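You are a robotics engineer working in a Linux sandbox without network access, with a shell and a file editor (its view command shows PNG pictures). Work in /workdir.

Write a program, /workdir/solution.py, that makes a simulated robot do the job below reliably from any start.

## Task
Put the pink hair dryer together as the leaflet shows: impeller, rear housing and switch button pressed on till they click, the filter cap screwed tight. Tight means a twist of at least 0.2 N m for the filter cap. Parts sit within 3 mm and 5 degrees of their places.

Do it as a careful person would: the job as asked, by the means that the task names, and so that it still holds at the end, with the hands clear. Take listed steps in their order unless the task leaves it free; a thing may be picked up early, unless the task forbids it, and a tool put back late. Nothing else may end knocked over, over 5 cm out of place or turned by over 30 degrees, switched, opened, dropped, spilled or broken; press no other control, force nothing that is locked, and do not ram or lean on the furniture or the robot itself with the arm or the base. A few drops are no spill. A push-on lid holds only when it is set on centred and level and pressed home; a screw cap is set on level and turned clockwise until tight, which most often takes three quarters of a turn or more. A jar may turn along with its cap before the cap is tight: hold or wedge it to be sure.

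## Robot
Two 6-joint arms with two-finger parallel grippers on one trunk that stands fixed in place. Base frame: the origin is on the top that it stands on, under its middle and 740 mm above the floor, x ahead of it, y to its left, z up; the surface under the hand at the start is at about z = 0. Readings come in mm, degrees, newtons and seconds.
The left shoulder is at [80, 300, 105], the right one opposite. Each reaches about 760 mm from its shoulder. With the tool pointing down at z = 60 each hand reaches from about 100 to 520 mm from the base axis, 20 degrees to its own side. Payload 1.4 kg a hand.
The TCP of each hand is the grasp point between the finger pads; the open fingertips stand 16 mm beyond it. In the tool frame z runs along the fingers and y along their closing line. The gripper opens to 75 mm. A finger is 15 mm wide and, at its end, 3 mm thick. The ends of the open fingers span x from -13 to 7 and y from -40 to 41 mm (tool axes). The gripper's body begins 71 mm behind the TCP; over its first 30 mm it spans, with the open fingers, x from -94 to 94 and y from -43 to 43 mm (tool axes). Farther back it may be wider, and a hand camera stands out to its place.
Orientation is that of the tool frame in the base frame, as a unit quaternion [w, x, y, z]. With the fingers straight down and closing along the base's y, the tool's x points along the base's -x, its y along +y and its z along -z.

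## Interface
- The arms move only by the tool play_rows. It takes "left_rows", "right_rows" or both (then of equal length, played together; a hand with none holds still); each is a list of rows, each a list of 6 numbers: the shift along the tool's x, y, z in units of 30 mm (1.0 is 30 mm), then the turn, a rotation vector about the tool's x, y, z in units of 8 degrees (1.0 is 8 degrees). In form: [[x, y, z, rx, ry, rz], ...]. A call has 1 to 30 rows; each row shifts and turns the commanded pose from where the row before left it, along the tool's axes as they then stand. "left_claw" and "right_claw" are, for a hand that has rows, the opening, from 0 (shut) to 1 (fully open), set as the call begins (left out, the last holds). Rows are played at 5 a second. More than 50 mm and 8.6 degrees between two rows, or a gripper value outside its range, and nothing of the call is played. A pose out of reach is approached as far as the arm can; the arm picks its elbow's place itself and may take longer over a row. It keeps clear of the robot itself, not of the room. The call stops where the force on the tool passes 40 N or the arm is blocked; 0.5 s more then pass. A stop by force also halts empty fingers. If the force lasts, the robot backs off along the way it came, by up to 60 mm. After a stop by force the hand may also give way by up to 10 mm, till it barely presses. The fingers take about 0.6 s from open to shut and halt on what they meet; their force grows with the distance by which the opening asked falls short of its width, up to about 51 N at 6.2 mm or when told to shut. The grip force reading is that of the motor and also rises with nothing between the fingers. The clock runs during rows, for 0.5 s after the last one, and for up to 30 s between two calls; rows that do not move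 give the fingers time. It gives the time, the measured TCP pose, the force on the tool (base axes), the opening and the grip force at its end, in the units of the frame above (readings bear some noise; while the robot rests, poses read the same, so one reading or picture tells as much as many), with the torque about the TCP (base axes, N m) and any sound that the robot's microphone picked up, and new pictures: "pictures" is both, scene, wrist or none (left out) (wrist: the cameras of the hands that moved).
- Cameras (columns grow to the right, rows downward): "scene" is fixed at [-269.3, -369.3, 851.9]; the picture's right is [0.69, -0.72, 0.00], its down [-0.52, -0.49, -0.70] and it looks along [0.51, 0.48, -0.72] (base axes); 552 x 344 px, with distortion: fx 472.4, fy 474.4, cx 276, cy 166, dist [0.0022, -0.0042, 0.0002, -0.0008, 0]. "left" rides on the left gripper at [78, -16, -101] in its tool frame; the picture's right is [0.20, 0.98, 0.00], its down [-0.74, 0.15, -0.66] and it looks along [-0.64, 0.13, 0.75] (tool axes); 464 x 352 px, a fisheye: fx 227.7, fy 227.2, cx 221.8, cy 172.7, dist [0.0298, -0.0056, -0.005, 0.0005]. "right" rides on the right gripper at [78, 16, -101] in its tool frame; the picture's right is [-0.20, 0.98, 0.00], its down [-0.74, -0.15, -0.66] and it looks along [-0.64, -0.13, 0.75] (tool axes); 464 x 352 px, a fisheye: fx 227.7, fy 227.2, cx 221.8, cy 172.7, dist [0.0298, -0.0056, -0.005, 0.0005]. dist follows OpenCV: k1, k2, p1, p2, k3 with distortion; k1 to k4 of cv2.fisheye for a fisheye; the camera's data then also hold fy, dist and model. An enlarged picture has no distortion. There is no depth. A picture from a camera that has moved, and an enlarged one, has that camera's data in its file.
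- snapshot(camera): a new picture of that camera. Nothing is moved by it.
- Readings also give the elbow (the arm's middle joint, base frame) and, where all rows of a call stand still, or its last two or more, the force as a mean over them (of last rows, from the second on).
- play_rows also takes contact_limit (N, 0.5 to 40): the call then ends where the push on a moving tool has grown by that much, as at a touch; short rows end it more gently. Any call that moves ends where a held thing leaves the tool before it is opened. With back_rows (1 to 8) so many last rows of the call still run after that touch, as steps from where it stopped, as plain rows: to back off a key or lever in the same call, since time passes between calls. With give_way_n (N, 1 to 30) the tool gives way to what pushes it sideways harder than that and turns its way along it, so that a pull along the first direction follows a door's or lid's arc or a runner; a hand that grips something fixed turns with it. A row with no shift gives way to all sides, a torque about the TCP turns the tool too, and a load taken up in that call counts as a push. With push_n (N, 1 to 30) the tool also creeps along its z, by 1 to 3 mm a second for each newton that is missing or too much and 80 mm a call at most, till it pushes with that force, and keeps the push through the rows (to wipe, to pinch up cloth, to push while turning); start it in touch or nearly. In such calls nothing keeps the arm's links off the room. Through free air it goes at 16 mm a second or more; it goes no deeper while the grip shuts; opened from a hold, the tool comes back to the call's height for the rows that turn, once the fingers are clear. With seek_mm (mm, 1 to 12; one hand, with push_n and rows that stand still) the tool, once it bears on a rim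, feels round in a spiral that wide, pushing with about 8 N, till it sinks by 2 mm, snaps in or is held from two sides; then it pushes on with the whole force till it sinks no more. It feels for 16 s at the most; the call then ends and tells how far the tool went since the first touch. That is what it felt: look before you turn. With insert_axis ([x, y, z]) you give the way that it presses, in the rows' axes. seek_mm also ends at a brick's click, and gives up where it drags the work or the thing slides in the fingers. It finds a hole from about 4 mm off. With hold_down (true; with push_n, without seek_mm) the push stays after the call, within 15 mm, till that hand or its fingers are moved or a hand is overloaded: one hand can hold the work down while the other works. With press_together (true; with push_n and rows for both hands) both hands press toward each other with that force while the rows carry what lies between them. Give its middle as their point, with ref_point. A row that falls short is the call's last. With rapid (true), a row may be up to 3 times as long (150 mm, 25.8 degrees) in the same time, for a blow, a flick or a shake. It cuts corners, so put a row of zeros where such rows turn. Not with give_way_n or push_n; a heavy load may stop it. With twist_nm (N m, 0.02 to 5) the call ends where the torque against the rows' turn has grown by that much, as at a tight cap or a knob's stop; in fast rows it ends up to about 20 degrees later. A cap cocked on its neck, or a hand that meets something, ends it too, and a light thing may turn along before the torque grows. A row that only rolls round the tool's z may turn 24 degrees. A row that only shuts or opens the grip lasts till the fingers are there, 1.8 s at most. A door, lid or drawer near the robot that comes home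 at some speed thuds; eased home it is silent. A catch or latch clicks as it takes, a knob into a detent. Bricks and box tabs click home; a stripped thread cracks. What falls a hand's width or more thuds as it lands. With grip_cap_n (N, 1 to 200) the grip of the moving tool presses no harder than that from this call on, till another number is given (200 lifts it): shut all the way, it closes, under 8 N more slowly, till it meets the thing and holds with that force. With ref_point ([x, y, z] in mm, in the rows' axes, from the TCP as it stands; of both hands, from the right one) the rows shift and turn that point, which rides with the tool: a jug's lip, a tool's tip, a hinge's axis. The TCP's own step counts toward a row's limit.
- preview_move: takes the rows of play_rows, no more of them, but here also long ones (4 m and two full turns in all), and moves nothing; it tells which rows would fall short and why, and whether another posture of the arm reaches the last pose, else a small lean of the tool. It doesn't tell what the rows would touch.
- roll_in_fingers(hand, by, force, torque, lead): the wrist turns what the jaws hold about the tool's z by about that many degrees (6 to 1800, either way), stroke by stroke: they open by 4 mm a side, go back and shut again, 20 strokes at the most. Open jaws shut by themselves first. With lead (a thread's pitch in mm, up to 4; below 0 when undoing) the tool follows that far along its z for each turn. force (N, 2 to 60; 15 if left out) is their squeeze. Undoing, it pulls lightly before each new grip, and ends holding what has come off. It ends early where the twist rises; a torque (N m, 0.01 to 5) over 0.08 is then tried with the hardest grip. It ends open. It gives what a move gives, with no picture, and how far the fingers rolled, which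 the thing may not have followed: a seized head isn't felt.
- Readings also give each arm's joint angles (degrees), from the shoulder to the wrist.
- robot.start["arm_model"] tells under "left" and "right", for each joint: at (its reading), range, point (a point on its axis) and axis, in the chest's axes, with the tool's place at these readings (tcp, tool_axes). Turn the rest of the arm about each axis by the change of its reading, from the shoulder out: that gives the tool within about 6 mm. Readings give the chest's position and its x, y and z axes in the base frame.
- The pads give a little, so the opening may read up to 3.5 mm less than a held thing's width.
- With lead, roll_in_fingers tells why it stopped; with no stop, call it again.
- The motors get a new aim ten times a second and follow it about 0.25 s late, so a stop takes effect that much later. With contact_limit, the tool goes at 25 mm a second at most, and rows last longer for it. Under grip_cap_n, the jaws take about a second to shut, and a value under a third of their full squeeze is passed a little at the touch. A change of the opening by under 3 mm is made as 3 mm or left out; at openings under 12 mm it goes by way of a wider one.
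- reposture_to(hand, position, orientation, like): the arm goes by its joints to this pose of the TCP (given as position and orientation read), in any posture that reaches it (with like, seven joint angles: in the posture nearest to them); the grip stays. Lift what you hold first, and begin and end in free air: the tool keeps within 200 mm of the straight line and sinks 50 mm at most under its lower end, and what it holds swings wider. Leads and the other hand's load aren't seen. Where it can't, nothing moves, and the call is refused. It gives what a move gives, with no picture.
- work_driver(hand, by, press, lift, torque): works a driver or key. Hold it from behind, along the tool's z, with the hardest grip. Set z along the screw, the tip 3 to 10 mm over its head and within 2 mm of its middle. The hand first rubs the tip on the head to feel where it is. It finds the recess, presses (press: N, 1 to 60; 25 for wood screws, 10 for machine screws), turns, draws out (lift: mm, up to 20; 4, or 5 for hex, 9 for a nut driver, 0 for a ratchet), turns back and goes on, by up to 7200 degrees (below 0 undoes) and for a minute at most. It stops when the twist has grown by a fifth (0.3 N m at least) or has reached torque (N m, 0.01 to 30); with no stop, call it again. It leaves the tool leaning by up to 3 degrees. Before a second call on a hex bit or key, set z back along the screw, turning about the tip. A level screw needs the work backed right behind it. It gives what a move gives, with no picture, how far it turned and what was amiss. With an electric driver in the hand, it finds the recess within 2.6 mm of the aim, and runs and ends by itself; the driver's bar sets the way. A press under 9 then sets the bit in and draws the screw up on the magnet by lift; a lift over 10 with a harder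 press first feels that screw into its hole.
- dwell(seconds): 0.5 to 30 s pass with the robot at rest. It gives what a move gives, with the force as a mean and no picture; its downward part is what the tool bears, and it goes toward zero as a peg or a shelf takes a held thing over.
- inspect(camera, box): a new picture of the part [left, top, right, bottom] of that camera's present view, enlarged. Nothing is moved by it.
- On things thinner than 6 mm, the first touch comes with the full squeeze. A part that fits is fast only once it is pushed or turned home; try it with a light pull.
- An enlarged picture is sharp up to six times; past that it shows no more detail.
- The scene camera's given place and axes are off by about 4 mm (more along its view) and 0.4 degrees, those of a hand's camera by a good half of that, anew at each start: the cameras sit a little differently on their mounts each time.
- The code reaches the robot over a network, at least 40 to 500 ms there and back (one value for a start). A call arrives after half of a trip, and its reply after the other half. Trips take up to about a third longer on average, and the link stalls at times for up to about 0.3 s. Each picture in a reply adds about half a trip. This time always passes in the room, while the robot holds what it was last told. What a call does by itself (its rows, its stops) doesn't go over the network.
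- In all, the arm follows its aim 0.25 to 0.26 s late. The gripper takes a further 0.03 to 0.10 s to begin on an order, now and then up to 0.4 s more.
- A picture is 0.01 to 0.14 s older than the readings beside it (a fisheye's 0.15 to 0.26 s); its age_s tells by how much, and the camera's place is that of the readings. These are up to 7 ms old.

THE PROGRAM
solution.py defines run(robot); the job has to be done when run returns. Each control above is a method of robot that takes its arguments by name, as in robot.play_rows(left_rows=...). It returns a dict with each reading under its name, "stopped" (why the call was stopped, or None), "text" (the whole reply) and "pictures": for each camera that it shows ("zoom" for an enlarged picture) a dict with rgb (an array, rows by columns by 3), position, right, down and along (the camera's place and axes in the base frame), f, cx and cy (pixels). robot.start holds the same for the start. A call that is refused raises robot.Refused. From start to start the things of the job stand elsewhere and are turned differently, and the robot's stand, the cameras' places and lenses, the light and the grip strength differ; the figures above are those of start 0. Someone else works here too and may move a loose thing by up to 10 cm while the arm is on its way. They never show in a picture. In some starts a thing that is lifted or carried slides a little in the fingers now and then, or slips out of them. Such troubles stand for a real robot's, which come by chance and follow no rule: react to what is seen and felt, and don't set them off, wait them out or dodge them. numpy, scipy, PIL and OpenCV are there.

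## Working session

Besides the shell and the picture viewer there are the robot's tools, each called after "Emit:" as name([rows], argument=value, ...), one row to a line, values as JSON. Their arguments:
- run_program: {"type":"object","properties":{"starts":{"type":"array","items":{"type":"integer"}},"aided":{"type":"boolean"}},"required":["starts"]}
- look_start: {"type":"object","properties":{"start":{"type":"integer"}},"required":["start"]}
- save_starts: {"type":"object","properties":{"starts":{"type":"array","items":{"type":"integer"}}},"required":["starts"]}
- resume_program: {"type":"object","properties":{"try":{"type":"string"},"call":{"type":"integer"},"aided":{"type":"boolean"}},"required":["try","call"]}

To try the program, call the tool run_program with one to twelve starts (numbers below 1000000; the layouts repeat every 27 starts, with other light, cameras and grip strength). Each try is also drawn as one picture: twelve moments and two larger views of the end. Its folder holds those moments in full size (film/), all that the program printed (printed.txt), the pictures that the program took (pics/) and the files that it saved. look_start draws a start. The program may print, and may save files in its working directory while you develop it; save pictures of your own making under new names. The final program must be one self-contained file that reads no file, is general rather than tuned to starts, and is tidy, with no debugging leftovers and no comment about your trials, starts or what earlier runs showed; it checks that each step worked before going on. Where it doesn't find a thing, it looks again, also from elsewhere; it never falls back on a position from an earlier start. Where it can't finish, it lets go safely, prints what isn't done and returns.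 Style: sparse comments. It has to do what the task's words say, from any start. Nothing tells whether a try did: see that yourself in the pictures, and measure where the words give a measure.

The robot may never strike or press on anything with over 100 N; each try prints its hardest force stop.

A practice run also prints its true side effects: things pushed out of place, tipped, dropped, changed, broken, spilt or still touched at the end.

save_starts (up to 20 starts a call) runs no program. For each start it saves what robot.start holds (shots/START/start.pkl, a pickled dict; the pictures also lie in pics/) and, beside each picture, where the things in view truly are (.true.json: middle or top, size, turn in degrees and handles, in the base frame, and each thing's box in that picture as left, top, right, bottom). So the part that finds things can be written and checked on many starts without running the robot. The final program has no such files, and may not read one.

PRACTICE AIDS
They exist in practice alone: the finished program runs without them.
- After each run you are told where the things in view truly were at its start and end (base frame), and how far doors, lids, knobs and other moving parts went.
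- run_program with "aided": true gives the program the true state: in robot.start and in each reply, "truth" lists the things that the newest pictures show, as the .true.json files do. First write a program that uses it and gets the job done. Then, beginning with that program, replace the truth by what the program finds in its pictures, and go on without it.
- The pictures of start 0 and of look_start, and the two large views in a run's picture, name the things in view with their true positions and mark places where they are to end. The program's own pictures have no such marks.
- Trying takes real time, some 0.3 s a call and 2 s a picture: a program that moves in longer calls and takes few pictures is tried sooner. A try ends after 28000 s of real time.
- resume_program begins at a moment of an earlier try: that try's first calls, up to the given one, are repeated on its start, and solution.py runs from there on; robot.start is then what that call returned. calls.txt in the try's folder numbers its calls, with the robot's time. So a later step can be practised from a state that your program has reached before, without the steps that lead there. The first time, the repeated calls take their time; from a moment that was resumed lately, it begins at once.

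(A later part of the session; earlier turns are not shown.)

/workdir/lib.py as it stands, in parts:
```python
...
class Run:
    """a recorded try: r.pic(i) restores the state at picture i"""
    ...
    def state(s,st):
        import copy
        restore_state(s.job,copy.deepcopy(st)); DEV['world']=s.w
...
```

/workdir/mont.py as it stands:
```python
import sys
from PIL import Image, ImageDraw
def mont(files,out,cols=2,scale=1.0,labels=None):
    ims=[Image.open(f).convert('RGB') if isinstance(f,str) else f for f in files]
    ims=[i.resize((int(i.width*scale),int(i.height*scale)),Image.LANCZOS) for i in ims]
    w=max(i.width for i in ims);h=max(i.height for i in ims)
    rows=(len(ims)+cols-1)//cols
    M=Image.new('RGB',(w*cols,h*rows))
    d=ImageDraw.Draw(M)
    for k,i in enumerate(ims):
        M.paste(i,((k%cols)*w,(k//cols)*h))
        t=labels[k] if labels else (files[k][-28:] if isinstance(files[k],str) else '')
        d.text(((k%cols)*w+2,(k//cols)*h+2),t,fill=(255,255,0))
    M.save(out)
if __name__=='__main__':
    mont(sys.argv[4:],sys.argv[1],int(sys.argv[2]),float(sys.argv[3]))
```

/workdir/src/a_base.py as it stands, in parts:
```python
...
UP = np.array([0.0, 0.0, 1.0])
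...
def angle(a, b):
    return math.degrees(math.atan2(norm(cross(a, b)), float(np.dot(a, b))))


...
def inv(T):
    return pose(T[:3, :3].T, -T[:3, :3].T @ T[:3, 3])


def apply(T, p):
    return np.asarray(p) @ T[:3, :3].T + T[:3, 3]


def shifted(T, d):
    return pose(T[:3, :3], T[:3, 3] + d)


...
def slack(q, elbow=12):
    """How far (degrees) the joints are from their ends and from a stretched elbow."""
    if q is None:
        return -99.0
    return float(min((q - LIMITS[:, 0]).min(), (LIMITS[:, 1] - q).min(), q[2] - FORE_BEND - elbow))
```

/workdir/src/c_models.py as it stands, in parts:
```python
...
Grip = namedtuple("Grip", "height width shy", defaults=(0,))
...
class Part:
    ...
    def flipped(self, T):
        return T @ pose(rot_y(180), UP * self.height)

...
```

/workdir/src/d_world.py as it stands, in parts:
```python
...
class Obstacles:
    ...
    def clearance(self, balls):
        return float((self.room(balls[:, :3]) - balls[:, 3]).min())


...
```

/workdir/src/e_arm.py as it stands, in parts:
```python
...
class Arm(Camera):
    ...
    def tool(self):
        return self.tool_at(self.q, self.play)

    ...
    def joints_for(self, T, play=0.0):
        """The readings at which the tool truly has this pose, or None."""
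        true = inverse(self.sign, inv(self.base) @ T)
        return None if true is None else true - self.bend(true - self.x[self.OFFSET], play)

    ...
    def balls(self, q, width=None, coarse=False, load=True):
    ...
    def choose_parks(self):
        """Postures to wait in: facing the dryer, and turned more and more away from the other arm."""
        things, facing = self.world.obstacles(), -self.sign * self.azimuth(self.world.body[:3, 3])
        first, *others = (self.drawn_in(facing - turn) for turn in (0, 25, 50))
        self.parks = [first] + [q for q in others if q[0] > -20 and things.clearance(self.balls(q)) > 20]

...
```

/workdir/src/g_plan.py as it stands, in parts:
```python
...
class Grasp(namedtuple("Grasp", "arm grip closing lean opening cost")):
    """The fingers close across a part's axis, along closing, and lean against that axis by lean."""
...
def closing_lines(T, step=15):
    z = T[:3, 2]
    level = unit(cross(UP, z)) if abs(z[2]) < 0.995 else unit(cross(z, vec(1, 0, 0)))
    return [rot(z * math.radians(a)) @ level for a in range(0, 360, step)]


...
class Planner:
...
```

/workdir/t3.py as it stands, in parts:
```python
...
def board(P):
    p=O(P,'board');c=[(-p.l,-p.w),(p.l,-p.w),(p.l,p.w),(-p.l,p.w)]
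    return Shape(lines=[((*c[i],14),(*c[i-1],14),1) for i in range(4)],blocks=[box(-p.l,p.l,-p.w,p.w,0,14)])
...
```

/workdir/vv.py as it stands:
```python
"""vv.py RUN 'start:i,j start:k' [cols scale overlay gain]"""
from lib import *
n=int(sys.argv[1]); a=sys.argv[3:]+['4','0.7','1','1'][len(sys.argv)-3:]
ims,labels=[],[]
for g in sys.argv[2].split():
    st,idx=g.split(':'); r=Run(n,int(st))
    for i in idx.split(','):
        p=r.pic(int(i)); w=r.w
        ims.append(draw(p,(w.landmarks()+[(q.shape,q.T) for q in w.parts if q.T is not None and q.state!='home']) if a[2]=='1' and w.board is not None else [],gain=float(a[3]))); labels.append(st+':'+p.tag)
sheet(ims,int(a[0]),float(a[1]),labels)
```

```bash
cd /workdir && cat src/h_search.py src/z_job.py exp/dev3.py
```

```text
# ---------------------------------------------------------------- looking round

class Search:
    LOOKOUTS = [vec(back, elbow, 84, 90, 0) for back, elbow in ((-20, 85), (-5, 70), (10, 55))]

    def __init__(self, robot, world):
        self.world, self.scene = world, Camera(robot, "scene", world)
        self.cameras = world.arms + [self.scene]

    def survey(self):
        world = self.world
        self.find_board()
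        pics = self.overview()
        for arm in world.arms:
            arm.find_fingers()
            sights = []
            for turn in (0, 25, 50):
                arm.travel(arm.drawn_in(turn, self.LOOKOUTS))
                sights.append(arm.sight())
            if not any(sights):
                raise Trouble("the %s hand's camera does not make out the board" % arm.side)
            pics += filter(None, sights)
            arm.choose_parks()
            arm.rest()
        by_clarity = sorted(world.parts, key=lambda p: -p.clarity * p.size)
        for part in by_clarity:
            self.examine(part, pics, move=False)
        for part in by_clarity:
            if part.state == "lost" and not self.examine(part, pics, move=True):
                self.comb(part, pics)

    def find_board(self):
        world, scene = self.world, self.scene
        whole = scene.picture([0, 0, *scene.size])
        board, doubt = find_board([whole], 6), 7
        for turn in (0, 25, 50):
            if turn == 0 or board is None:
                for arm in world.arms:
                    arm.must(arm.follow(joint_line(arm.sign, arm.q, np.r_[turn, self.LOOKOUTS[turn > 0]], 28, 6.5)))
            if board is None:
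                board, doubt = find_board([arm.picture(arm.WIDE) for arm in world.arms], 25), 25
        if board is None:
            raise Trouble("the board with the dryer body is not to be seen")
        world.set_board(board)
        for arm in world.arms:
            arm.P[arm.BASE, arm.BASE] = spread([doubt, doubt, 1.5], [0.2, 0.2, doubt / 9])
        fit = Fit([whole], world.landmarks(), board[:3, 3], spread([doubt, doubt, 7], [0.5, 0.5, doubt / 9]))
        scene.shift_by(inv(fit.M))
        scene.learn_colour(scene.place_picture(whole))

    def overview(self):
        return [self.scene.zoom(apply(self.world.board, vec(x, -20, 20)), 250) for x in (-170, 170)]

    def find(self, part):
        for arm in self.world.arms:
            arm.rest()
        pics = self.overview() + list(filter(None, (arm.sight() for arm in self.world.arms)))
        if not (self.examine(part, pics, move=False) or self.examine(part, pics, move=True) or self.comb(part, pics)):
            raise Trouble("the %s is not to be found" % part.name)

    def comb(self, part, pics):
        """Looks at one region after another from near by, those least seen so far first."""
        world = self.world
        regions = apply(world.board, np.array([(x, y, 15.0) for x in (-270, -90, 90, 270) for y in (-230, -60, 120)]))
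        around = np.mgrid[-80:81:20, -80:81:20, 10:11].reshape(3, -1).T

        def known(point):
            P = point + around
            seen = np.mean([pic.inside(pic.project(P)[0]) & unblocked(P, pic.eye, pic.blockers + world.blockers()) for pic in pics])
            return seen + (0 if part.last_seen is None else norm(point - part.last_seen) / 200)

        for point in sorted(regions, key=known):
            arm = self.go_see(point, 300)
            if arm:
                view = [arm.sight() or arm.picture(arm.WIDE)]
                if self.examine(part, view, move=False) or self.examine(part, view, move=True):
                    return True
        return False

    def go_see(self, point, distance, arms=()):
        """Brings a hand's camera to where it sees a point; tells which arm's, if any."""
        for arm in sorted(arms or self.world.arms, key=lambda a: abs(norm(a.root - point) - 400)):
            arm.other.rest()
            q = arm.viewpoint(point, distance)
            if q is not None:
                arm.travel(q)
                return arm
        return None

    def close_ups(self, part, point):
        def merit(camera):
            view = camera.view_of(point, part.size)
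            return (view > 0.5) * view ** 2 * camera.lens["f"] / norm(camera.camera[:3, 3] - point)

        return [c.zoom(point, part.size + 22) for c in sorted(filter(merit, self.cameras), key=merit, reverse=True)[:2]]

    def examine(self, part, pics, move):
        """Takes close-ups of what may be the part in some wide pictures; tells whether it was among them."""
        world, best = self.world, (0.0, None, None, None)
        rivals = [p for p in world.parts if p is not part and p.state == "lost" and p.colour == part.colour]
        for point, hint in candidates(world, part, pics)[:2 if move else 4]:
            if move:
                arm = hint > 0.15 and self.go_see(point, 240)
                if not arm:
                    continue
                arm.sight()
            views = self.close_ups(part, point)
            if views:
                best = max(best, (*settle(world, part, views, point, 8), views, point), key=lambda b: b[0])
            note("  examine", part.name, move, point, hint, [v.source.name for v in views], best[0])  #dbg
            if best[0] > 0.85:
                break
        worth, T, views, point = best
        if worth < 0.68 or worth < 0.85 and any(settle(world, p, views, point, 8)[0] > worth for p in rivals):
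            return False
        part.rest_at(T)
        note(" found", part.name, worth, versus(part))  #dbg
        return True


# ---------------------------------------------------------------- the job

class Job:
    def __init__(self, robot):
        self.robot, self.world = robot, World()
        for side in ("left", "right"):
            Arm(robot, side, self.world)
        self.search, self.hands = Search(robot, self.world), None

    def attempt(self, action, *args):
        try:
            action(*args)
        except (Trouble, self.robot.Refused) as trouble:
            note("TROUBLE", trouble)  #dbg
            print("Trouble: %s." % trouble)
            return False
        return True

    def work(self):
        self.search.survey()
        self.hands = Hands(self.world, self.search)
        self.assemble()

    def assemble(self):
        for part in self.world.parts:
            for _ in range(20):
                if part.state == "home":
                    break
                checkpoint(self)  #dbg
                if not self.attempt(self.advance, part):
                    self.recover()
            else:
                raise Trouble("the %s could not be put in" % part.name)

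    def advance(self, part):
        hands = self.hands
        if part.state == "lost":
            if not hands.fell_on_dryer(part):
                self.search.find(part)
        elif part.state == "loose":
            hands.fetch(part)
        elif part.state == "set":
            hands.seat(part)
        elif hands.main.held:
            hands.put_in(part)
        else:
            hands.put_aside(hands.helper)

    def recover(self):
        for arm in (self.hands.main, self.hands.helper):
            any(self.attempt(self.hands.free, arm) for _ in range(3))

    def finish(self):
        if self.hands:
            self.recover()
        for arm in self.world.arms * 2:
            self.attempt(arm.rest)


def run(robot):
    job = Job(robot)
    job.attempt(job.work)
    job.finish()
    left = [p.name for p in job.world.parts if p.state != "home"]
    print("Not done: %s." % ", ".join(left) if left else "The hair dryer is put together.")


# ---- development harness
import pickle,time,traceback
np.set_printoptions(precision=2,suppress=True,linewidth=220)
DEG=np.array([1,1,1,57.3,57.3,57.3])
DEV=dict(calls=0,truth={},t=0.0,world=None,log=None,shots=[],points=[],cpu=time.process_time(),real=time.time())
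def fmt(v):
    if isinstance(v,(float,np.floating)): return '%.2f'%v
    if isinstance(v,np.ndarray): return '['+' '.join('%.2f'%x if abs(x)<10 else '%.1f'%x for x in v.ravel())+']'
    if isinstance(v,(tuple,list)): return '('+' '.join(map(fmt,v))+')'
    return str(v)
def note(*a):
    if DEV['log']: print('c%d p%d'%(DEV['calls'],len(DEV['shots'])-1),*map(fmt,a),file=DEV['log'],flush=True)
def keep(pic):
    w=DEV['world']
    if w is not None:
        if DEV['shots']: DEV['shots'][-1]['T']=DEV['last'].T.copy()
        DEV['last']=pic
        DEV['shots'].append(dict(jpg=cv2.imencode('.jpg',pic.rgb[...,::-1],[cv2.IMWRITE_JPEG_QUALITY,96,cv2.IMWRITE_JPEG_SAMPLING_FACTOR,cv2.IMWRITE_JPEG_SAMPLING_FACTOR_444])[1].tobytes(),f=pic.f,c=pic.c,T=pic.T.copy(),T0=pic.T.copy(),
            cam=pic.source.name,call=DEV['calls'],tag=' '.join(f.name for f in traceback.extract_stack()[-6:-2] if f.name[0]!='<'),state=snapshot_state(),truth=dict(DEV['truth'])))
    return pic
ARM_KEYS='x way P band q aim doubt mount local in_hand parks retreat width tan tan_count fixed'.split()
def snapshot_state(full=False):
    import copy
    w=DEV['world']; sc=DEV['scene']
    return copy.deepcopy(dict(board=w.board,body=w.body,parts=[{k:getattr(p,k) for k in('T','state','last_seen')} for p in w.parts],scene=dict(fixed=sc.fixed,tan=sc.tan,tan_count=sc.tan_count),
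        arms=[dict({k:getattr(a,k) for k in ARM_KEYS if full or k!='P'},held=a.held and a.held.name) for a in w.arms]))
def restore_state(job,s):
    w=job.world
    if s['board'] is not None: w.set_board(s['board']); w.body=s['body']
    for p,d in zip(w.parts,s['parts']): p.__dict__.update(d)
    job.search.scene.__dict__.update(s['scene'])
    for a,d in zip(w.arms,s['arms']): a.__dict__.update(d); a.held=a.held and w.part(a.held)
    if s['board'] is not None: job.hands=Hands(w,job.search)
def checkpoint(job):
    DEV['points'].append((DEV['calls'],snapshot_state(True))); note('-- checkpoint t=%d cpu=%d real=%d'%(DEV['t'],time.process_time()-DEV['cpu'],time.time()-DEV['real']))
def true_in_world(t):
    b=DEV['truth'].get('dryer board')
    return apply(DEV['world'].board@inv(pose(rot_z(b['yaw']),vec(*b['centre'][:2],0))),vec(*t['centre']))
def versus(part):
    t=DEV['truth'].get(part.name)
    if not t or part.T is None: return '?'
    return 'tilt %.0f/%s err %s%s'%(part.tilt,t['tilt'],fmt(part.middle-true_in_world(t)),'' if t['call']>=DEV['calls']-1 else ' old')
def at_home(part):
    t,b=DEV['truth'].get(part.name),DEV['truth'].get('dryer body'); w=DEV['world']
    s='AT %s %s'%(fmt(part.T[:3,3]-w.home(part,0)[:3,3]),fmt(np.degrees(part.T[:2,2])))
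    if t and t['call']>=DEV['calls']-1: s+=' TRUE %s t%s body t%s'%(fmt((true_in_world(t)-UP*part.height/2-w.home(part,0)[:3,3]).round()).replace('.00',''),t['tilt'],b['tilt'])
    return s
def cap_turn():
    t=DEV['truth']
    return 'filter cap' in t and 'cap yaw %s housing %s'%(t['filter cap']['yaw'],t['rear housing']['yaw'])
def show(g,T):
    G=g.tool(T); return '%s h%s lean%d world%.0f az%.0f open%d cost%.1f'%(g.arm.side,g.grip.height,g.lean,angle(G[:3,2],-UP),(math.degrees(math.atan2(-G[0,1],G[1,1]))-g.arm.azimuth(G[:3,3])+180)%360-180,g.opening,g.cost)
class Proxy:
    def __init__(s,r): s.r=r; s.start=r.start; s.Refused=r.Refused; s.see(r.start)
    def see(s,reply):
        DEV['t']=reply.get('time_s',DEV['t'])
        if reply.get('pictures'):
            for t in reply.get('truth') or []: DEV['truth'][t['name']]=dict(centre=t['centre'],yaw=t['yaw'],tilt=t.get('tilt'),call=DEV['calls']) if 'centre' in t else None
        if reply.get('stopped') or reply.get('heard'): note('  !!',reply.get('stopped'),reply.get('heard'))
        if DEV.get('text') and DEV['calls']: note('  text',repr(reply.get('text')),[k for k in reply if not k.startswith(('left','right','chest'))],len(reply))
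    def __getattr__(s,name):
        def call(**kw):
            if DEV['t']>DEV.get('limit',1700): raise RuntimeError('dev time limit')
            reply=getattr(s.r,name)(**kw); DEV['calls']+=1; s.see(reply); return reply
        return call
real_run=run
RESUME=None
def run(robot):
    DEV['log']=open('log.txt','w')
    init=Job.__init__
    def new_init(job,r):
        init(job,r); DEV['world']=job.world; DEV['scene']=job.search.scene
        if RESUME:
            restore_state(job,RESUME[1]); job.search.survey=lambda:None
    Job.__init__=new_init
    proxy=Proxy(robot)
    if RESUME:
        DEV['calls']=RESUME[0]; st=dict(robot.start); st['pictures']={}
        for c in('left','right','scene'):
            r=proxy.snapshot(camera=c); st['pictures'][c]=r['pictures'][c]; st.update({k:v for k,v in r.items() if k!='pictures'})
        proxy.start=st
    try: real_run(proxy)
    except BaseException: note(traceback.format_exc()); raise
    finally:
        note('END t=%d cpu=%d real=%d'%(DEV['t'],time.process_time()-DEV['cpu'],time.time()-DEV['real']))
        st={k:v for k,v in proxy.start.items() if k!='truth'}
        pickle.dump(dict(shots=DEV['shots'],points=DEV['points'],start=st),open('shots.pkl','wb'))
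```

```bash
cd /workdir && cat src/i_work.py
```

```text
# ---------------------------------------------------------------- handling the parts

class Hands:
    """Taking parts up, setting them down and bringing them to the dryer."""

    def __init__(self, world, search):
        self.world, self.search = world, search
        self.main, self.helper = sorted(world.arms, key=lambda a: norm(a.root - world.body[:3, 3]))

    def fetch(self, part):
        """Takes the part up for putting it in, or else moves it one step nearer to a pose that allows that."""
        planner = Planner(self.world, part, self.main)
        direct = part.tilt < 4 and planner.direct(part.T)
        move = (not direct or direct[0] > 7) and planner.detour()
        note("FETCH", part.name, direct and (direct[0], show(direct[1], part.T)), move and (planner.dbg, show(move[1], move[0]), move[2][:3, 3], move[2][:3, 2], show(move[3], move[2])))  #dbg
        if move:
            part.T, take, goal, leave = move
            if self.take(part, take):
                self.set_down(part, goal, leave)
        elif direct:
            self.take(part, direct[1])
        else:
            part.lose()
            raise Trouble("no hand can take the %s where it lies" % part.name)

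    def look_at(self, arm, part, doubt):
        """Corrects the pose of a loose part from the hand's own camera."""
        upright = part.tilt < 4
        turns = [0.7, 0.7, 6] if upright else [doubt, doubt, 6]
        prior = spread([doubt, doubt, min(doubt, 1.8)], 1)
        prior[3:, 3:] = spread(1, turns, part.T[:3, :3])[3:, 3:]
        pic = arm.zoom(part.middle, part.size + 8 + 2 * doubt)
        expected = Trace(pic, [(part.shape, part.T)], part.middle)
        if expected.w.sum() < 0.3 * expected.possible:
            return
        worth, T = appraise(pic, part, part.T, prior, strict=0.5)
        note("   look", worth, pic.dbg, untwist(T @ inv(part.T), part.middle) * DEG, versus(part))  #dbg
        if worth < 0.52:
            part.lose()
            raise Trouble("the %s is no longer where it was" % part.name)
        part.T = upended(part, T) if upright else T

    def take(self, part, grasp):
        """Tells whether it took the part; if not, the part lies otherwise than was planned for."""
        arm, planned = grasp.arm, grasp.tool(part.T)
        arm.reach(grasp.tool(part.T, Planner.HOVER), **arm.jaws(grasp.opening))
        arm.sight()
        self.look_at(arm, part, 5)
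        far, turn = gap(planned, grasp.tool(part.T))
        if far > 7 or turn > 8:
            return False
        arm.retreat = [arm.tool]
        arm.move(grasp.tool(part.T, 25))
        self.look_at(arm, part, 2)
        arm.move(grasp.tool(part.T, 5), step=5)
        self.look_at(arm, part, 1)
        arm.arrive(grasp.tool(part.T), 0.9)
        arm.claw(0, part.squeeze, rows=9)
        note("  closed", arm.width, arm.reply[arm.side + "_finger_force"], arm.force, apply(inv(grasp.tool(part.T)), arm.tool[:3, 3]), versus(part))  #dbg
        if abs(arm.width + 1 - grasp.grip.width) > 4:
            part.lose()
            raise Trouble("the fingers missed the %s" % part.name)
        arm.hold(part, between_fingers(part, arm.tool, grasp.grip))
        arm.retreat, self.world.heard = [], ""
        arm.move(shifted(arm.tool, UP * Planner.RISE), step=6, free=False)
        self.look_in_hand(arm, 1.5, 3)
        return True

    def look_in_hand(self, arm, shift, turn):
        part = arm.held
        pic = arm.zoom(part.middle, part.size + 12)
        for scale in (1, 3):
            worth, T = appraise(pic, part, part.T, spread(shift * scale, turn * scale), apply(arm.tool, PAD), 0.7)
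            note("   held", worth, pic.dbg, untwist(T @ inv(part.T), apply(arm.tool, PAD)) * DEG, versus(part))  #dbg
            if worth > 0.7:
                break
        if worth > 0.45:
            arm.hold(part, T)

    def free(self, arm):
        """After some trouble, brings a hand clear of the work, and empty."""
        if arm.held:
            arm.claw(0, rows=10)
            if arm.width < 5:
                arm.held.lose()
                arm.held = None
        if arm.retreat and not arm.held:
            arm.send([arm.q] * 2)
            if arm.width > 5:
                arm.claw(arm.width + 14)
        arm.back_off()
        if arm.held:
            self.put_aside(arm)

    def put_aside(self, arm):
        part = arm.held
        self.look_in_hand(arm, 1.5, 3)
        way = Planner(self.world, part, arm).aside(arm, *arm.grip())
        if not way:
            raise Trouble("there is no place to set the %s down" % part.name)
        self.set_down(part, *way)

    def set_down(self, part, goal, leave):
        arm = leave.arm

        def place(height):
            tool = leave.tool(goal)
            T = tool @ inv(arm.tool) @ part.T
            if angle(T[:3, 2], goal[:3, 2]) < 4.5:
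                T = pose(swing(T[:3, 2], goal[:3, 2]) @ T[:3, :3])
            shift = apply(goal, UP * part.height / 2) - apply(T, UP * part.height / 2)
            shift[2] = apply(goal, part.corners)[:, 2].min() + height - apply(T, part.corners)[:, 2].min()
            return shifted(T, shift) @ inv(part.T) @ arm.tool

        arm.reach(place(Planner.RISE))
        arm.sight()
        self.look_in_hand(arm, 1, 2)
        arm.move(place(4), step=5)
        arm.follow(arm.straight(place(-1), step=2), free=False, rest=2)
        note("  down", arm.force, versus(part))  #dbg
        arm.retreat = [shifted(arm.tool, -Planner.HOVER * arm.tool[:3, 2])]
        arm.let_go(leave.opening)
        part.rest_at(resting(self.world, part, part.middle, goal[:3, 2]))
        arm.back_off()
        worth, T = settle(self.world, part, [arm.zoom(part.middle, part.size + 22)], part.middle, 4)
        part.rest_at(T)
        note("  set down", worth, versus(part))  #dbg
        if worth < 0.68:
            part.lose()

    # at the dryer

    def witness(self, part):
        """The camera that best sees the part's place from across the main hand's line of sight, and how well."""
        point = self.world.home(part, part.mouth)[:3, 3]
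        ray = unit(point - self.main.camera[:3, 3])
        merits = [(c.view_of(point, part.radius, self.world.mates(part)) ** 2 * norm(cross(ray, unit(point - c.camera[:3, 3]))), c)
                  for c in (self.helper, self.search.scene)]
        return max(merits, key=lambda m: m[0])

    def post_witness(self, part):
        point = self.world.home(part, part.mouth)[:3, 3]
        if self.witness(part)[0] < 0.6:
            q = self.helper.viewpoint(point, 330, self.world.mates(part), unit(point - self.main.camera[:3, 3]))
            if q is not None:
                self.helper.travel(q)
                self.helper.sight()
        note("  witness", self.witness(part)[0], self.witness(part)[1].name, self.helper.q)  #dbg

    def views(self, part):
        """Two pictures of a part at the dryer, each placed by the dryer itself."""
        mouth = self.world.home(part, part.mouth)[:3, 3]
        point = (mouth + part.middle) / 2 - UP * 4
        radius = max(part.radius + 22, norm(mouth - part.middle) / 2 + part.height / 2 + 14)
        marks = [m for m in self.world.dryer() if m[0] is STEM or not part.on_stem]
        return [c.focus(point, radius, marks, 0.1 if part.on_stem else 1.5) for c in (self.main, self.witness(part)[1])]

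    def gauge(self, part, shift=0.8, turn=1.2):
        """Corrects the pose of the held part against the dryer."""
        arm, pics = self.main, self.views(part)
        for scale in (1, 4):
            fit = Fit(pics, [(part.shape, part.T)], apply(arm.tool, PAD), spread(shift * scale, turn * scale))
            if fit.score > 0.75 * part.clarity:
                break
        if fit.score > 0.5 * part.clarity:
            arm.hold(part, fit.M @ part.T)
        note("  gauge", fit.score, fit.count, untwist(fit.M, apply(arm.tool, PAD)) * DEG, arm.force, at_home(part))  #dbg

    def astray(self, part):
        """Where the part's underside is, from the foot of its axis in the dryer."""
        return part.T[:3, 3] - self.world.home(part, 0)[:3, 3]

    def over(self, part, entry, height):
        """The tool pose that holds the part upright on its axis in the dryer."""
        tool = self.main.tool
        R = swing(part.T[:3, 2], UP)
        R = swing(unit(R @ tool[:3, 1] * (1, 1, 0)), entry.closing) @ R
        return pose(R @ part.T[:3, :3], self.world.home(part, height)[:3, 3]) @ inv(part.T) @ tool

    def put_in(self, part):
        arm, world = self.main, self.world
        entry = Planner(world, part, arm).entry(arm.grip()[1])
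        if not entry:
            raise Trouble("the %s is held at a slant" % part.name)
        note("PUT IN", part.name, show(entry, world.home(part)))  #dbg
        top = world.headroom(part)
        arm.reach(self.over(part, entry, top + 20))
        self.helper.rest(arm.q)
        arm.sight()
        self.post_witness(part)
        self.gauge(part, 1.5, 2)
        arm.retreat = [self.over(part, entry, top + 20)]
        if top > part.mouth + 5:
            arm.move(self.over(part, entry, top + 5), step=5)
            self.gauge(part)
        self.enter(part, entry)
        arm.move(self.over(part, entry, part.release), step=3, free=False, rest=2)
        note("  deep", arm.force, at_home(part))  #dbg
        if part.snaps:
            self.press(part)
        if part.screws:
            Wrench(self, part).turn(30, lean_on=3)
        arm.let_go(entry.opening)
        part.state = "set"
        arm.back_off()

    def line_up(self, part, entry, dip):
        """Brings the part to where a dip of the shoulder will take it into its place."""
        arm, tolerance = self.main, 0.5 if part.snug else 0.75

        def ready():
            return arm.tool_at(arm.straight(self.over(part, entry, part.mouth - 1), 99)[-1] - 4 * dip, arm.play)

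        arm.move(ready(), step=4, free=False)
        for _ in range(3):
            arm.arrive(ready(), tolerance, part.T[:3, 3])
            self.gauge(part)
            if self.entered(part) or norm((ready() @ inv(arm.tool) @ part.T - part.T)[:2, 3]) < tolerance and part.tilt < 1.8:
                return

    def enter(self, part, entry):
        arm = self.main
        dip = np.eye(6)[1] / -arm.levers(part.T[:3, 3])[2, 1]
        dipped = None
        for _ in range(8):
            self.line_up(part, entry, dip)
            if dipped is not None and self.entered(part):       # it had caught after all, and has raised the dryer
                arm.must(arm.follow(joint_line(arm.sign, arm.q, dipped, 2, 1), rest=3, free=False))
            elif not self.entered(part):
                depth = self.astray(part)[2] - part.mouth + 5
                arm.must(arm.follow([arm.q + dip * depth * share for share in (0.25, 0.5, 0.75, 1)], rest=3, free=False))
            note("  peck", arm.force, at_home(part))  #dbg
            for _ in range(2):
                self.gauge(part, 1, 2)
                if self.entered(part) or "snap" in self.world.heard:
                    return
            dipped = arm.q
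        raise Trouble("the %s does not go in" % part.name)

    def entered(self, part):
        x, y, z = self.astray(part)
        return math.hypot(x, y) < 2.2 and z + part.radius * math.sin(math.radians(part.tilt)) < part.mouth - 0.8

    def press(self, part):
        arm, world = self.main, self.world
        aim, lead = arm.aim.copy(), arm.lead_for(-UP, part.T[:3, 3])
        force, stopped = 0, None
        while force < 30 and "snap" not in world.heard and not stopped:
            stopped = arm.send([aim + lead * (force + more) for more in (2, 4, 5, 5)])
            force += 5
            note("  press", force, arm.force, world.heard, stopped)  #dbg
        if not stopped:
            arm.send([aim + lead * force * share for share in (0.8, 0.6, 0.4, 0.2, 0, 0)])
        if "snap" not in world.heard:
            self.gauge(part, 1.5, 3)
            if norm(self.astray(part) - UP * part.seat) > 1.8:
                raise Trouble("the %s did not click" % part.name)

    def tamp(self, part, force):
        """Pushes a part that stands proud of its seat down with the shut fingertips."""
        arm = self.main
        axes = arm.tool[:3, :3]
        top = apply(part.T, UP * part.height) + part.tubes[-1][1] * unit(axes[:, 2] * (1, 1, 0))
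        proud = self.astray(part)[2] - part.seat

        def tips(height):
            return pose(axes, top + UP * height - axes @ TIP)

        arm.retreat = [arm.tool]
        arm.claw(0, 10, rows=7)
        arm.move(tips(6), step=6)
        arm.move(tips(-1), step=2, free=False)
        arm.move(tips(-1 - proud), step=1.5, free=False, rest=3, push=arm.lead_for(-force * UP, top))
        note("  tamped", force, arm.force, apply(arm.tool, TIP) - top)  #dbg
        arm.back_off()
        arm.claw(60)

    def on_dryer(self, part, heights, shift, turn, need):
        """Fits a part that is not held to where it is on the dryer; tells whether it is there."""
        R = swing(part.T[:3, 2], UP) @ part.T[:3, :3]
        part.T = pose(R, self.world.home(part, max(part.seat, part.mouth - 10))[:3, 3])
        pics, found = self.views(part), []
        for height in heights:
            T = pose(R, self.world.home(part, height)[:3, 3])
            fit = Fit(pics, [(part.shape, T)], apply(T, UP * part.height), spread([shift, shift, 2.5], [turn, turn, 8]))
            found.append((fit.score, fit.M @ T))
        score, part.T = max(found, key=lambda f: f[0])
        note("  on dryer", score / part.clarity, at_home(part))  #dbg
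        return score > need * part.clarity

    def fell_on_dryer(self, part):
        """Looks for a part that was lost over the dryer."""
        world = self.world
        if part.last_seen is None or norm((part.last_seen - world.home(part)[:3, 3])[:2]) > 30:
            return False
        if not self.search.go_see(world.home(part, part.mouth)[:3, 3], 200, [self.main]):
            return False
        self.main.sight()
        self.post_witness(part)
        part.T = world.home(part)
        if not self.on_dryer(part, np.arange(part.seat, world.headroom(part) + 8, 6), 4, 6, 0.7):
            part.lose()
            return False
        part.state = "set" if self.entered(part) and not part.snaps else "loose"
        return True

    def seat(self, part):
        """Sees that a part that was let go on the dryer sits in its place, and helps it there."""
        for force in (8, 16, 24, None):
            if not self.on_dryer(part, np.arange(part.seat, part.release + 8, 6), 0.8, 1.5, 0.5):
                part.lose()
                raise Trouble("the %s is not on the dryer" % part.name)
            if part.screws:
                Wrench(self, part).tighten()
            if part.snaps or part.screws or self.astray(part)[2] < part.seat + 2.4 and part.tilt < 4:
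                part.state, part.T = "home", pose(upended(part, part.T)[:3, :3], self.world.home(part)[:3, 3])
                return
            if not force or part.tilt > 6:
                break
            self.tamp(part, force)
        part.state = "loose"


def upended(part, T):
    """The same place, but exactly upright."""
    return pose(swing(T[:3, 2], UP) @ T[:3, :3], apply(T, UP * part.height / 2) - UP * part.height / 2)


def between_fingers(part, tool, grip):
    """The part's pose once the fingers have centred it."""
    y, z, point = tool[:3, 1], part.T[:3, 2], apply(part.T, UP * grip.height)
    R = swing(z, z - (z @ y) * y)
    return pose(R, point - ((point - tool[:3, 3]) @ y) * y - R @ point) @ part.T


class Wrench:
    """One hand holds the housing while the other turns the cap, stroke by stroke."""
    STROKE, PITCH, TIGHT = 30, 4.0, 0.42

    def __init__(self, hands, cap):
        self.hands, self.cap, self.world = hands, cap, hands.world
        self.arm, self.holder = hands.main, hands.helper
        self.axis, self.twists, self.turned = self.world.body[:3, 3], [], 0

    def twist(self):
        arm = self.arm
        force = np.array(arm.reply[arm.side + "_force"])
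        return arm.reply[arm.side + "_wrist_torque"][2] + cross(arm.tool[:3, 3] - self.axis, force)[2] / 1000

    def turn(self, stroke, lean_on=0):
        """Turns the gripped cap clockwise; tells whether it came tight."""
        arm, start, done, rise = self.arm, self.arm.tool, 0, 0
        while done < stroke and rise < self.TIGHT:
            angles = done + (3 if rise > 0.2 else 6) * vec(1, 2, 3) / 3
            path = [arm.joints_for(shifted(turned(start, self.axis, UP, -a), -UP * self.PITCH * a / 360), arm.way) for a in angles]
            arm.must(arm.follow(path, rest=2, push=arm.lead_for(-lean_on * UP, self.axis), free=False))
            self.turned += angles[-1] - done
            done = angles[-1]
            self.twists.append(self.twist())
            rise = self.twists[-1] - min(0.25, np.median(self.twists[:15]))
        note("  turned", self.turned, np.array(self.twists[-7:]), arm.force, arm.width, self.world.heard, arm.reply[self.holder.side + "_wrist_torque"])  #dbg
        arm.send([arm.aim + (arm.q - arm.aim) * share for share in (1 / 3, 2 / 3, 1)])
        return rise >= self.TIGHT

    def tighten(self):
        world, arm, holder, cap = self.world, self.arm, self.holder, self.cap
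        hold, grasp = Planner(world, cap, arm).two_handed(self.STROKE)
        note("TIGHTEN", show(hold, world.body), show(grasp, cap.T))  #dbg
        cap.T = world.home(cap, cap.release + 0.5)
        arm.travel(arm.joints_for(shifted(grasp.tool(cap.T), UP * 45)), **arm.jaws(75))
        arm.sight()
        holder.travel(holder.joints_for(hold.tool(world.body, Planner.HOLD_BACK)), **holder.jaws(75))
        holder.sight()
        holder.retreat = [holder.tool]
        for back in (42, 0):
            holder.focus(self.axis + UP * hold.grip.height, 70, world.dryer())
            holder.move(hold.tool(world.body, back), step=6)
        holder.focus(self.axis + UP * hold.grip.height, 70, world.dryer())
        holder.arrive(hold.tool(world.body), 0.8)
        holder.claw(0, 40, rows=9)
        note("  holding", holder.width, holder.force, at_home(cap))  #dbg
        if abs(holder.width + 1 - hold.grip.width) > 4:
            raise Trouble("the fingers missed the housing")
        holder.send([holder.q + holder.lead_for(0 * UP, self.axis, 0.2 * UP)] * 2)
        tight = False
        while not tight and self.turned < 900:
            cap.T = world.home(cap, max(cap.seat, cap.release + 0.5 - self.PITCH * self.turned / 360))
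            arm.focus(self.axis + UP * 130, 55, world.dryer() + [(cap.shape, cap.T)])
            arm.retreat = [shifted(grasp.tool(cap.T), UP * 45)]
            arm.move(grasp.tool(cap.T), step=6)
            arm.arrive(grasp.tool(cap.T), 0.8)
            arm.claw(0, cap.squeeze, rows=8)
            note("  grip", arm.width, arm.force, at_home(cap), cap_turn())  #dbg
            if abs(arm.width + 1 - grasp.grip.width) > 4:
                raise Trouble("the fingers missed the cap")
            before = self.turned
            tight = self.turn(self.STROKE)
            arm.claw(75, rows=4)
            start = arm.tool
            arm.must(arm.follow([arm.joints_for(turned(start, self.axis, UP, (self.turned - before) * s)) for s in np.linspace(0, 1, 7)[1:]]))
        arm.back_off()
        holder.send([holder.q] * 2)
        holder.claw(75, rows=5)
        holder.back_off()
        holder.rest()
        if not tight:
            raise Trouble("the cap does not come tight")
```

```bash
cd /workdir && cat lib.py t27.py st.py | head -120; for s in 0 1 2 3 4 5 6 7 8 10 11 13; do echo == $s; grep TROUBLE runs/019_start$s/log.txt | cut -c1-110 | head -7; done
```

```text
import glob,pickle,json,time,sys,os
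for f in sorted(glob.glob('/workdir/src/*.py'))+['/workdir/exp/dev3.py']: exec(compile(open(f).read(),f,'exec'))
from PIL import Image
from mont import mont
def load(run): return pickle.load(open(glob.glob(f"/workdir/runs/{run}shots.pkl" if run.endswith("/") else f"/workdir/runs/{run}*/shots.pkl")[0],"rb"))
def draw(pic,placed,k=1,im=None,col=None,gain=1.0):
    im=cv2.resize(np.clip(pic.rgb*gain,0,255).astype(np.uint8),None,fx=k,fy=k,interpolation=cv2.INTER_CUBIC) if im is None else im
    if not placed: return im
    t=Trace(pic,placed,np.zeros(3),6)
    if len(t.w)<2: return im
    t.scan(4); at,w=t.match(np.zeros(len(t.w)),1.2)
    for u,a in zip(t.uv,w):
        cv2.circle(im,tuple(int(x) for x in np.rint(((u+0.5)*k-0.5)*8)),8,col or ((0,255,0) if a>0.4 else (255,0,0)),-1,cv2.LINE_AA,3)
    return im
def sheet(ims,cols,scale=1.0,labels=None,out='view/a.png'):
    mont([Image.fromarray(i) for i in ims],'/workdir/'+out,cols,scale,labels or ['']*len(ims))
def truth(start):
    return {t['name']:t for t in json.load(open(f'/workdir/shots/{start}/pics/000_scene.true.json'))['things']}
class Run:
    """a recorded try: r.pic(i) restores the state at picture i"""
    def __init__(s,n,start):
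        d=load('%03d_start%d/'%(n,start)); s.S=d['shots']; s.points=d['points']; s.d=d
        class R: pass
        r=R(); r.start=d['start']; s.job=Job(r); s.w=s.job.world
    def state(s,st):
        import copy
        restore_state(s.job,copy.deepcopy(st)); DEV['world']=s.w
    def pic(s,i,fitted=True):
        d=s.S[i]; s.state(d['state']); T=d['T' if fitted else 'T0']; DEV['truth']=d['truth']; DEV['calls']=d['call']
        p=Picture(dict(rgb=cv2.imdecode(np.frombuffer(d['jpg'],np.uint8),1)[...,::-1],f=d['f'],cx=d['c'][0],cy=d['c'][1],position=T[:3,3],right=T[:3,0],down=T[:3,1],along=T[:3,2]))
        cam=[c for c in s.job.search.cameras if c.name==d['cam']][0]; cam.shift_by(T@inv(cam.camera)); p.tag='%d %s %s'%(i,d['cam'],d['tag'][-30:])
        return cam.place_picture(p)
    def show(s,idx,cols=4,scale=0.7,overlay=True,gain=1.0):
        ims,labels=[],[]
        for i in idx:
            p=s.pic(i); w=s.w
            ims.append(draw(p,(w.landmarks()+[(q.shape,q.T) for q in w.parts if q.T is not None and q.state!='home']) if overlay and w.board is not None else [],gain=gain)); labels.append(p.tag)
        sheet(ims,cols,scale,labels)
from data import *
poses=pickle.load(open('poses.pkl','rb'))
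def park_pose(w,a):
    things=w.obstacles(); q1=-a.sign*a.azimuth(w.body[:3,3])
    opts=[vec(q1+d,q2,88,84,90,0) for q2 in(-40,-30,-20) for d in(0,-15,15,-30)]
    return next((q for q in opts if things.clearance(a.balls(q))>35),max(opts,key=lambda q:things.clearance(a.balls(q))))
def setup(n):
    D=Data(n); w=D.w
    for p in w.parts:
        p.T=poses[n,p.name]
        if p.tilt<4: p.T=resting(w,p,p.middle,UP)
    for a in w.arms: a.park=park_pose(w,a)
    return D,w,min(w.arms,key=lambda a:norm(a.root-w.body[:3,3]))
def az(g,T):
    G=g.tool(T); return f"{g.arm.side[0]} h{g.grip.height} l{g.lean} wl{angle(G[:3,2],-UP):.0f} c{g.cost:.1f}"
if __name__=='__main__':
  for n in map(int,sys.argv[1:]):
    D,w,main=setup(n); print(n,main.side,[(a.park[:2].round(),round(w.obstacles().clearance(a.balls(a.park)))) for a in w.arms])
    for p in w.parts:
        txt='   '+p.name.split()[-1][:4]; t0=time.time()
        for k in range(4):
            P=Planner(w,p,main); d=p.tilt<4 and P.direct(p.T)
            if d and (d[0]<4.5 or k): txt+=f' DIRECT {d[0]:.1f} {az(d[1],p.T)} entry c{d[2].cost:.1f}'; break
            m=P.detour()
            if not m: txt+=' FAIL'+(f' direct {d[0]:.1f}' if d else ''); break
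            T,take,goal,leave=m; txt+=f' [{P.dbg:.1f}: {az(take,T)} -> T{angle(goal[:3,2],UP):.0f} {apply(inv(w.board),goal[:3,3])[:2].round()} {az(leave,goal)}]'+(f'(direct {d[0]:.1f})' if d else ''); p.T=goal
        if k or 'FAIL' in txt or d[0]>2.5: print(txt,round(time.time()-t0,1))
        p.T=w.home(p); p.state='home'
"""st.py RUN: one line per start and part"""
import sys,glob,re
for f in sorted(glob.glob('runs/%03d_start*/log.txt'%int(sys.argv[1])),key=lambda f:int(re.search(r'start(\d+)',f)[1])):
    out=[];cur=None
    for l in open(f):
        m=re.search(r'PUT IN \w+ (\w+) \w+ h\S+ lean(\d+)',l)
        if m: cur=dict(n=m[1][:4],lean=m[2],g=0,p=0,x=''); out.append(cur)
        if not cur: continue
        if ' gauge ' in l: cur['g']+=1
        if ' peck ' in l: cur['p']+=1
        m=re.search(r' press (\d+) .*snap',l)
        if m: cur['x']+=' S'+m[1]
        m=re.search(r'tamped (\d+)',l)
        if m: cur['x']+=' T'+m[1]
        m=re.search(r'on dryer (\S+) AT \[(\S+) (\S+) (\S+)\]',l)
        if m: cur['x']+=' %s@%s'%(m[1][1:] if m[1][0]=='0' else m[1],m[4])
        m=re.search(r'turned (\d+)',l)
        if m: cur['t']=m[1]
    print(re.search(r'start(\d+)',f)[1],' | '.join('%s L%s g%d p%d%s%s'%(c['n'],c['lean'],c['g'],c['p'],c['x'],' '+c['t']+'d' if 't' in c else '') for c in out))
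== 0
c279 p129 TROUBLE out of the left arm's reach
== 1
== 2
c54 p41 TROUBLE the mica liner is no longer where it was
c306 p151 TROUBLE no free way for the left arm
== 3
c539 p213 TROUBLE the filter cap does not go in
c768 p386 TROUBLE the filter cap is not to be found
c851 p452 TROUBLE the left arm stopped: stopped in row 7 (left hand): the arm was blocked (forearm on somethin
c852 p452 TROUBLE the left arm stopped: stopped in row 5 (left hand): the arm was blocked; the commanded pose 
c853 p452 TROUBLE the left arm stopped: stopped in row 6 (left hand): the arm was blocked; the commanded pose 
c1107 p651 TROUBLE the filter cap is not to be found
c1244 p746 TROUBLE the filter cap is not to be found
== 4
c354 p152 TROUBLE the fingers missed the lint filter
== 5
c356 p189 TROUBLE the fingers missed the rear housing
c488 p244 TROUBLE the filter cap is no longer where it was
== 6
c143 p72 TROUBLE the dryer motor is no longer where it was
c158 p83 TROUBLE the dryer motor is no longer where it was
c176 p94 TROUBLE the dryer motor is no longer where it was
c194 p105 TROUBLE the dryer motor is no longer where it was
c212 p116 TROUBLE the dryer motor is no longer where it was
c230 p127 TROUBLE the dryer motor is no longer where it was
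c248 p138 TROUBLE the dryer motor is no longer where it was
== 7
c74 p51 TROUBLE the right arm stopped: stopped in row 6 (right hand): the held thing left the tool; the comman
c187 p101 TROUBLE the heater core is no longer where it was
c227 p133 TROUBLE the heater core is no longer where it was
c473 p323 TROUBLE the heater core is not to be found
c628 p444 TROUBLE the heater core is not to be found
c640 p456 TROUBLE the heater core is not to be found
c652 p468 TROUBLE the heater core is not to be found
== 8
c160 p84 TROUBLE the right arm stopped: stopped in row 21 (right hand): the held thing left the tool; the comm
== 10
c13 p6 TROUBLE the left arm stopped: stopped in row 4 (left hand): the arm was blocked; the commanded pose is 
c14 p6 TROUBLE the left arm stopped: stopped in row 5 (left hand): the arm was blocked; the commanded pose is 
c17 p7 TROUBLE the left arm stopped: stopped in row 4 (left hand): the arm was blocked; the commanded pose is 
== 11
c63 p44 TROUBLE the left arm stopped: stopped in row 6 (left hand): the held thing left the tool; the commande
c74 p53 TROUBLE no hand can take the mica liner where it lies
c82 p61 TROUBLE no hand can take the mica liner where it lies
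c90 p69 TROUBLE no hand can take the mica liner where it lies
c97 p76 TROUBLE no hand can take the mica liner where it lies
c105 p84 TROUBLE no hand can take the mica liner where it lies
c113 p92 TROUBLE no hand can take the mica liner where it lies
== 13
```

```bash
cd /workdir && sed -n '/FETCH/,$p' runs/019_start11/log.txt | head -32 | cut -c1-220; ls runs/019_start11/ runs/019_start11/film | head -30; python vv.py 19 '11:45,46,50,51' 2 0.9 1
```

```text
c51 p39 FETCH mica liner False (9.93 left h54 lean-45 world47 az-3 open64 cost3.0 [319.1 512.5 0.00] [0.00 0.00 1.00] left h54 lean-45 world45 az95 open75 cost2.7)
c53 p40    sight left 0.92 51.99 1.39 [1.20 -2.03 3.73 -0.24 -0.18 0.05]
c54 p41    look 0.90 (0.73 0.50 0.78) [1.93 2.36 -1.16 0.08 0.66 0.29] tilt 90/90 err [-0.45 -2.85 -0.59]
c56 p42    look 0.96 (0.77 0.51 0.73) [0.16 -0.67 0.13 -0.03 -0.19 -0.10] tilt 90/90 err [1.48 -0.49 -1.75]
c58 p43    look 0.96 (0.76 0.52 0.70) [0.30 0.08 0.21 -0.01 -0.06 0.11] tilt 90/90 err [1.64 -1.16 -1.63]
c58 p43     miss [4.50 -0.63 -5.25] 0.44 [0.00 0.00]
c59 p43     miss [0.40 0.31 -1.77] 0.29 [0.00 0.00]
c60 p43   closed 49.60 25.70 [-5.89 0.26 -0.09] [-1.77 -1.03 -1.67] tilt 90/90 err [1.94 -1.08 -1.41] old
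c62 p44    held 0.98 (0.75 0.53 0.97) [0.05 -0.02 -0.52 0.06 0.15 0.63] tilt 89/91 err [1.81 -0.96 0.66]
c63 p44   !! stopped in row 6 (left hand): the held thing left the tool; the commanded pose is now the measured one None
c63 p44 TROUBLE the left arm stopped: stopped in row 6 (left hand): the held thing left the tool; the commanded pose is now the measured one
c64 p44 -- checkpoint t=82 cpu=20 real=141
c66 p45    sight left 0.66 177.19 0.28 [-0.53 -0.23 0.31 -0.11 -0.12 -0.11]
c69 p48    sight left 0.65 177.14 0.17 [-0.32 0.23 -0.09 0.03 0.02 0.01]
c70 p49    sight right 0.48 141.68 0.14 [-0.00 -0.02 -0.34 -0.01 -0.07 0.07]
c71 p50   examine mica liner False [103.3 350.8 27.0] 0.39 (scene) 0.23
c72 p51   examine mica liner False [-7.10 126.5 27.0] 0.37 (scene) 0.23
c74 p53   examine mica liner False [679.9 195.8 27.0] 0.36 (scene left) 0.81
c74 p53   examine mica liner False [-30.5 175.0 27.0] 0.36 () 0.81
c74 p53  found mica liner 0.81 tilt 90/90 err [-1.06 -1.21 0.51]
c74 p53 -- checkpoint t=87 cpu=22 real=157
c74 p53 FETCH mica liner False None
c74 p53 TROUBLE no hand can take the mica liner where it lies
c74 p53 -- checkpoint t=87 cpu=47 real=186
c77 p56    sight left 0.66 177.12 0.02 [-0.14 0.06 -0.08 0.01 0.00 0.00]
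c78 p57    sight right 0.49 141.65 0.05 [-0.07 -0.06 -0.19 0.01 -0.04 0.03]
c80 p59   examine mica liner False [683.3 199.5 27.0] 0.39 (scene left) 0.83
c81 p60   examine mica liner False [103.3 350.8 27.0] 0.39 (scene) 0.83
c82 p61   examine mica liner False [-7.10 126.5 27.0] 0.37 (scene) 0.83
c82 p61   examine mica liner False [-30.5 175.0 27.0] 0.36 () 0.83
c82 p61  found mica liner 0.83 tilt 90/90 err [-1.11 -0.91 0.64]
c82 p61 -- checkpoint t=87 cpu=49 real=218
runs/019_start11/:
calls.txt
film
film.png
log.txt
pics
printed.txt
shots.pkl
solution.py

runs/019_start11/film:
00_0s.png
01_11s.png
02_22s.png
03_40s.png
04_53s.png
05_69s.png
06_82s.png
07_118s.png
08_178s.png
09_269s.png
10_331s.png
11_366s.png
```

View /workdir/view/a.png

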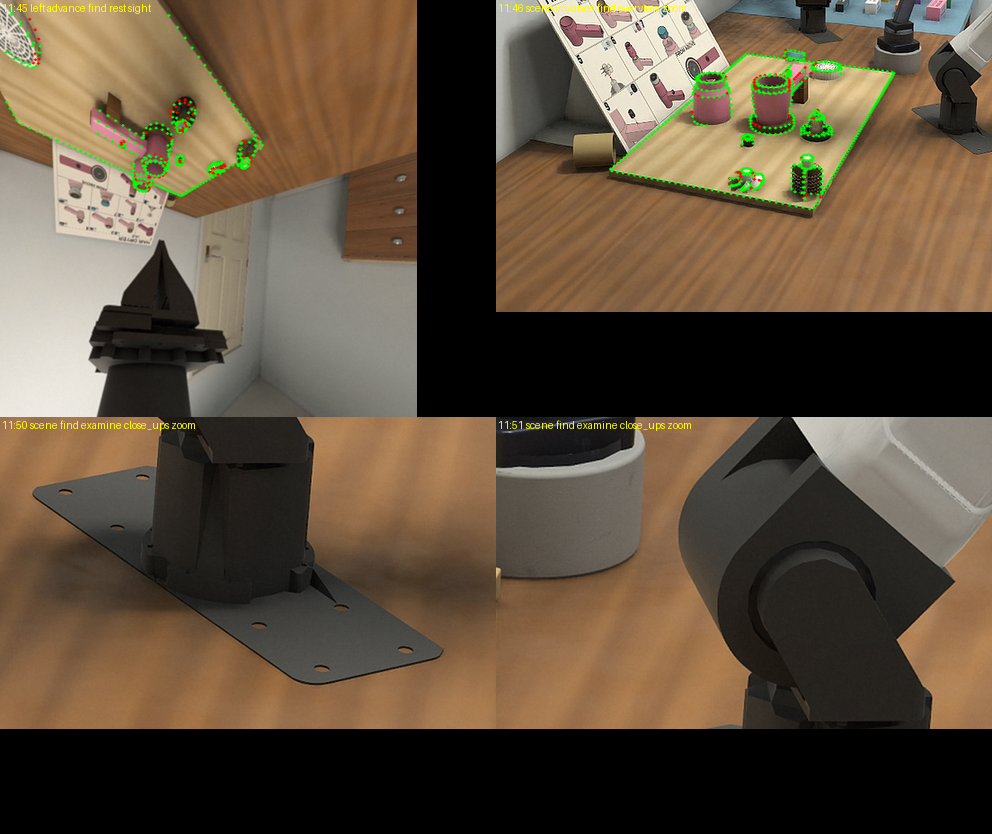

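```bash
cd /workdir && cat > t31.py <<'E'
from lib import *
r=Run(19,11); st=r.points[2][1]; r.state(st); w=r.w
for a in w.arms: a.choose_parks()
p=w.parts[0]; print(p.state,p.middle,p.T[:3,2],apply(inv(w.board),p.middle),w.board[:3,:3].T@p.T[:3,2], r.points[0][1]['parts'][0]['T'][:3,3])
main=r.job.hands.main; print(main.side)
P=Planner(w,p,main)
arm=w.arms[0]; things=P.things[arm]
out=[]
for T in (p.T,p.flipped(p.T)):
  for grip in p.grips+[Grip(54,51,5)]:
    for lean in range(-180,180,5):
        for c in closing_lines(T):
            g=Grasp(arm,grip,c,lean,0,0); G=g.tool(T); q=arm.joints_for(G)
            if slack(q,4)>0 and G[2,2]<-0.2:
                cl=things.clearance(arm.balls(q,60,load=False))
                if cl>-4: out.append((round(cl,1),round(slack(q),1),grip,lean,round(angle(G[:3,2],-UP)),round(G[2,1],2),[round(slack(arm.joints_for(H)),1) for H in (g.tool(T,25),g.tool(T,62),shifted(G,UP*30))]))
for o in sorted(out,reverse=True)[:30]: print(o)
E
python t31.py
```

```text
loose [682.2  184.21  25.51] [ 0.97 -0.26  0.01] [-242.96  209.52   25.51] [-0.46  0.89  0.01] [676.78 229.43  25.29]
left
(-2.9, 19.2, Grip(height=54, width=51, shy=5), 135, 60, np.float64(-0.71), [26.4, 33.8, 13.8])
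```

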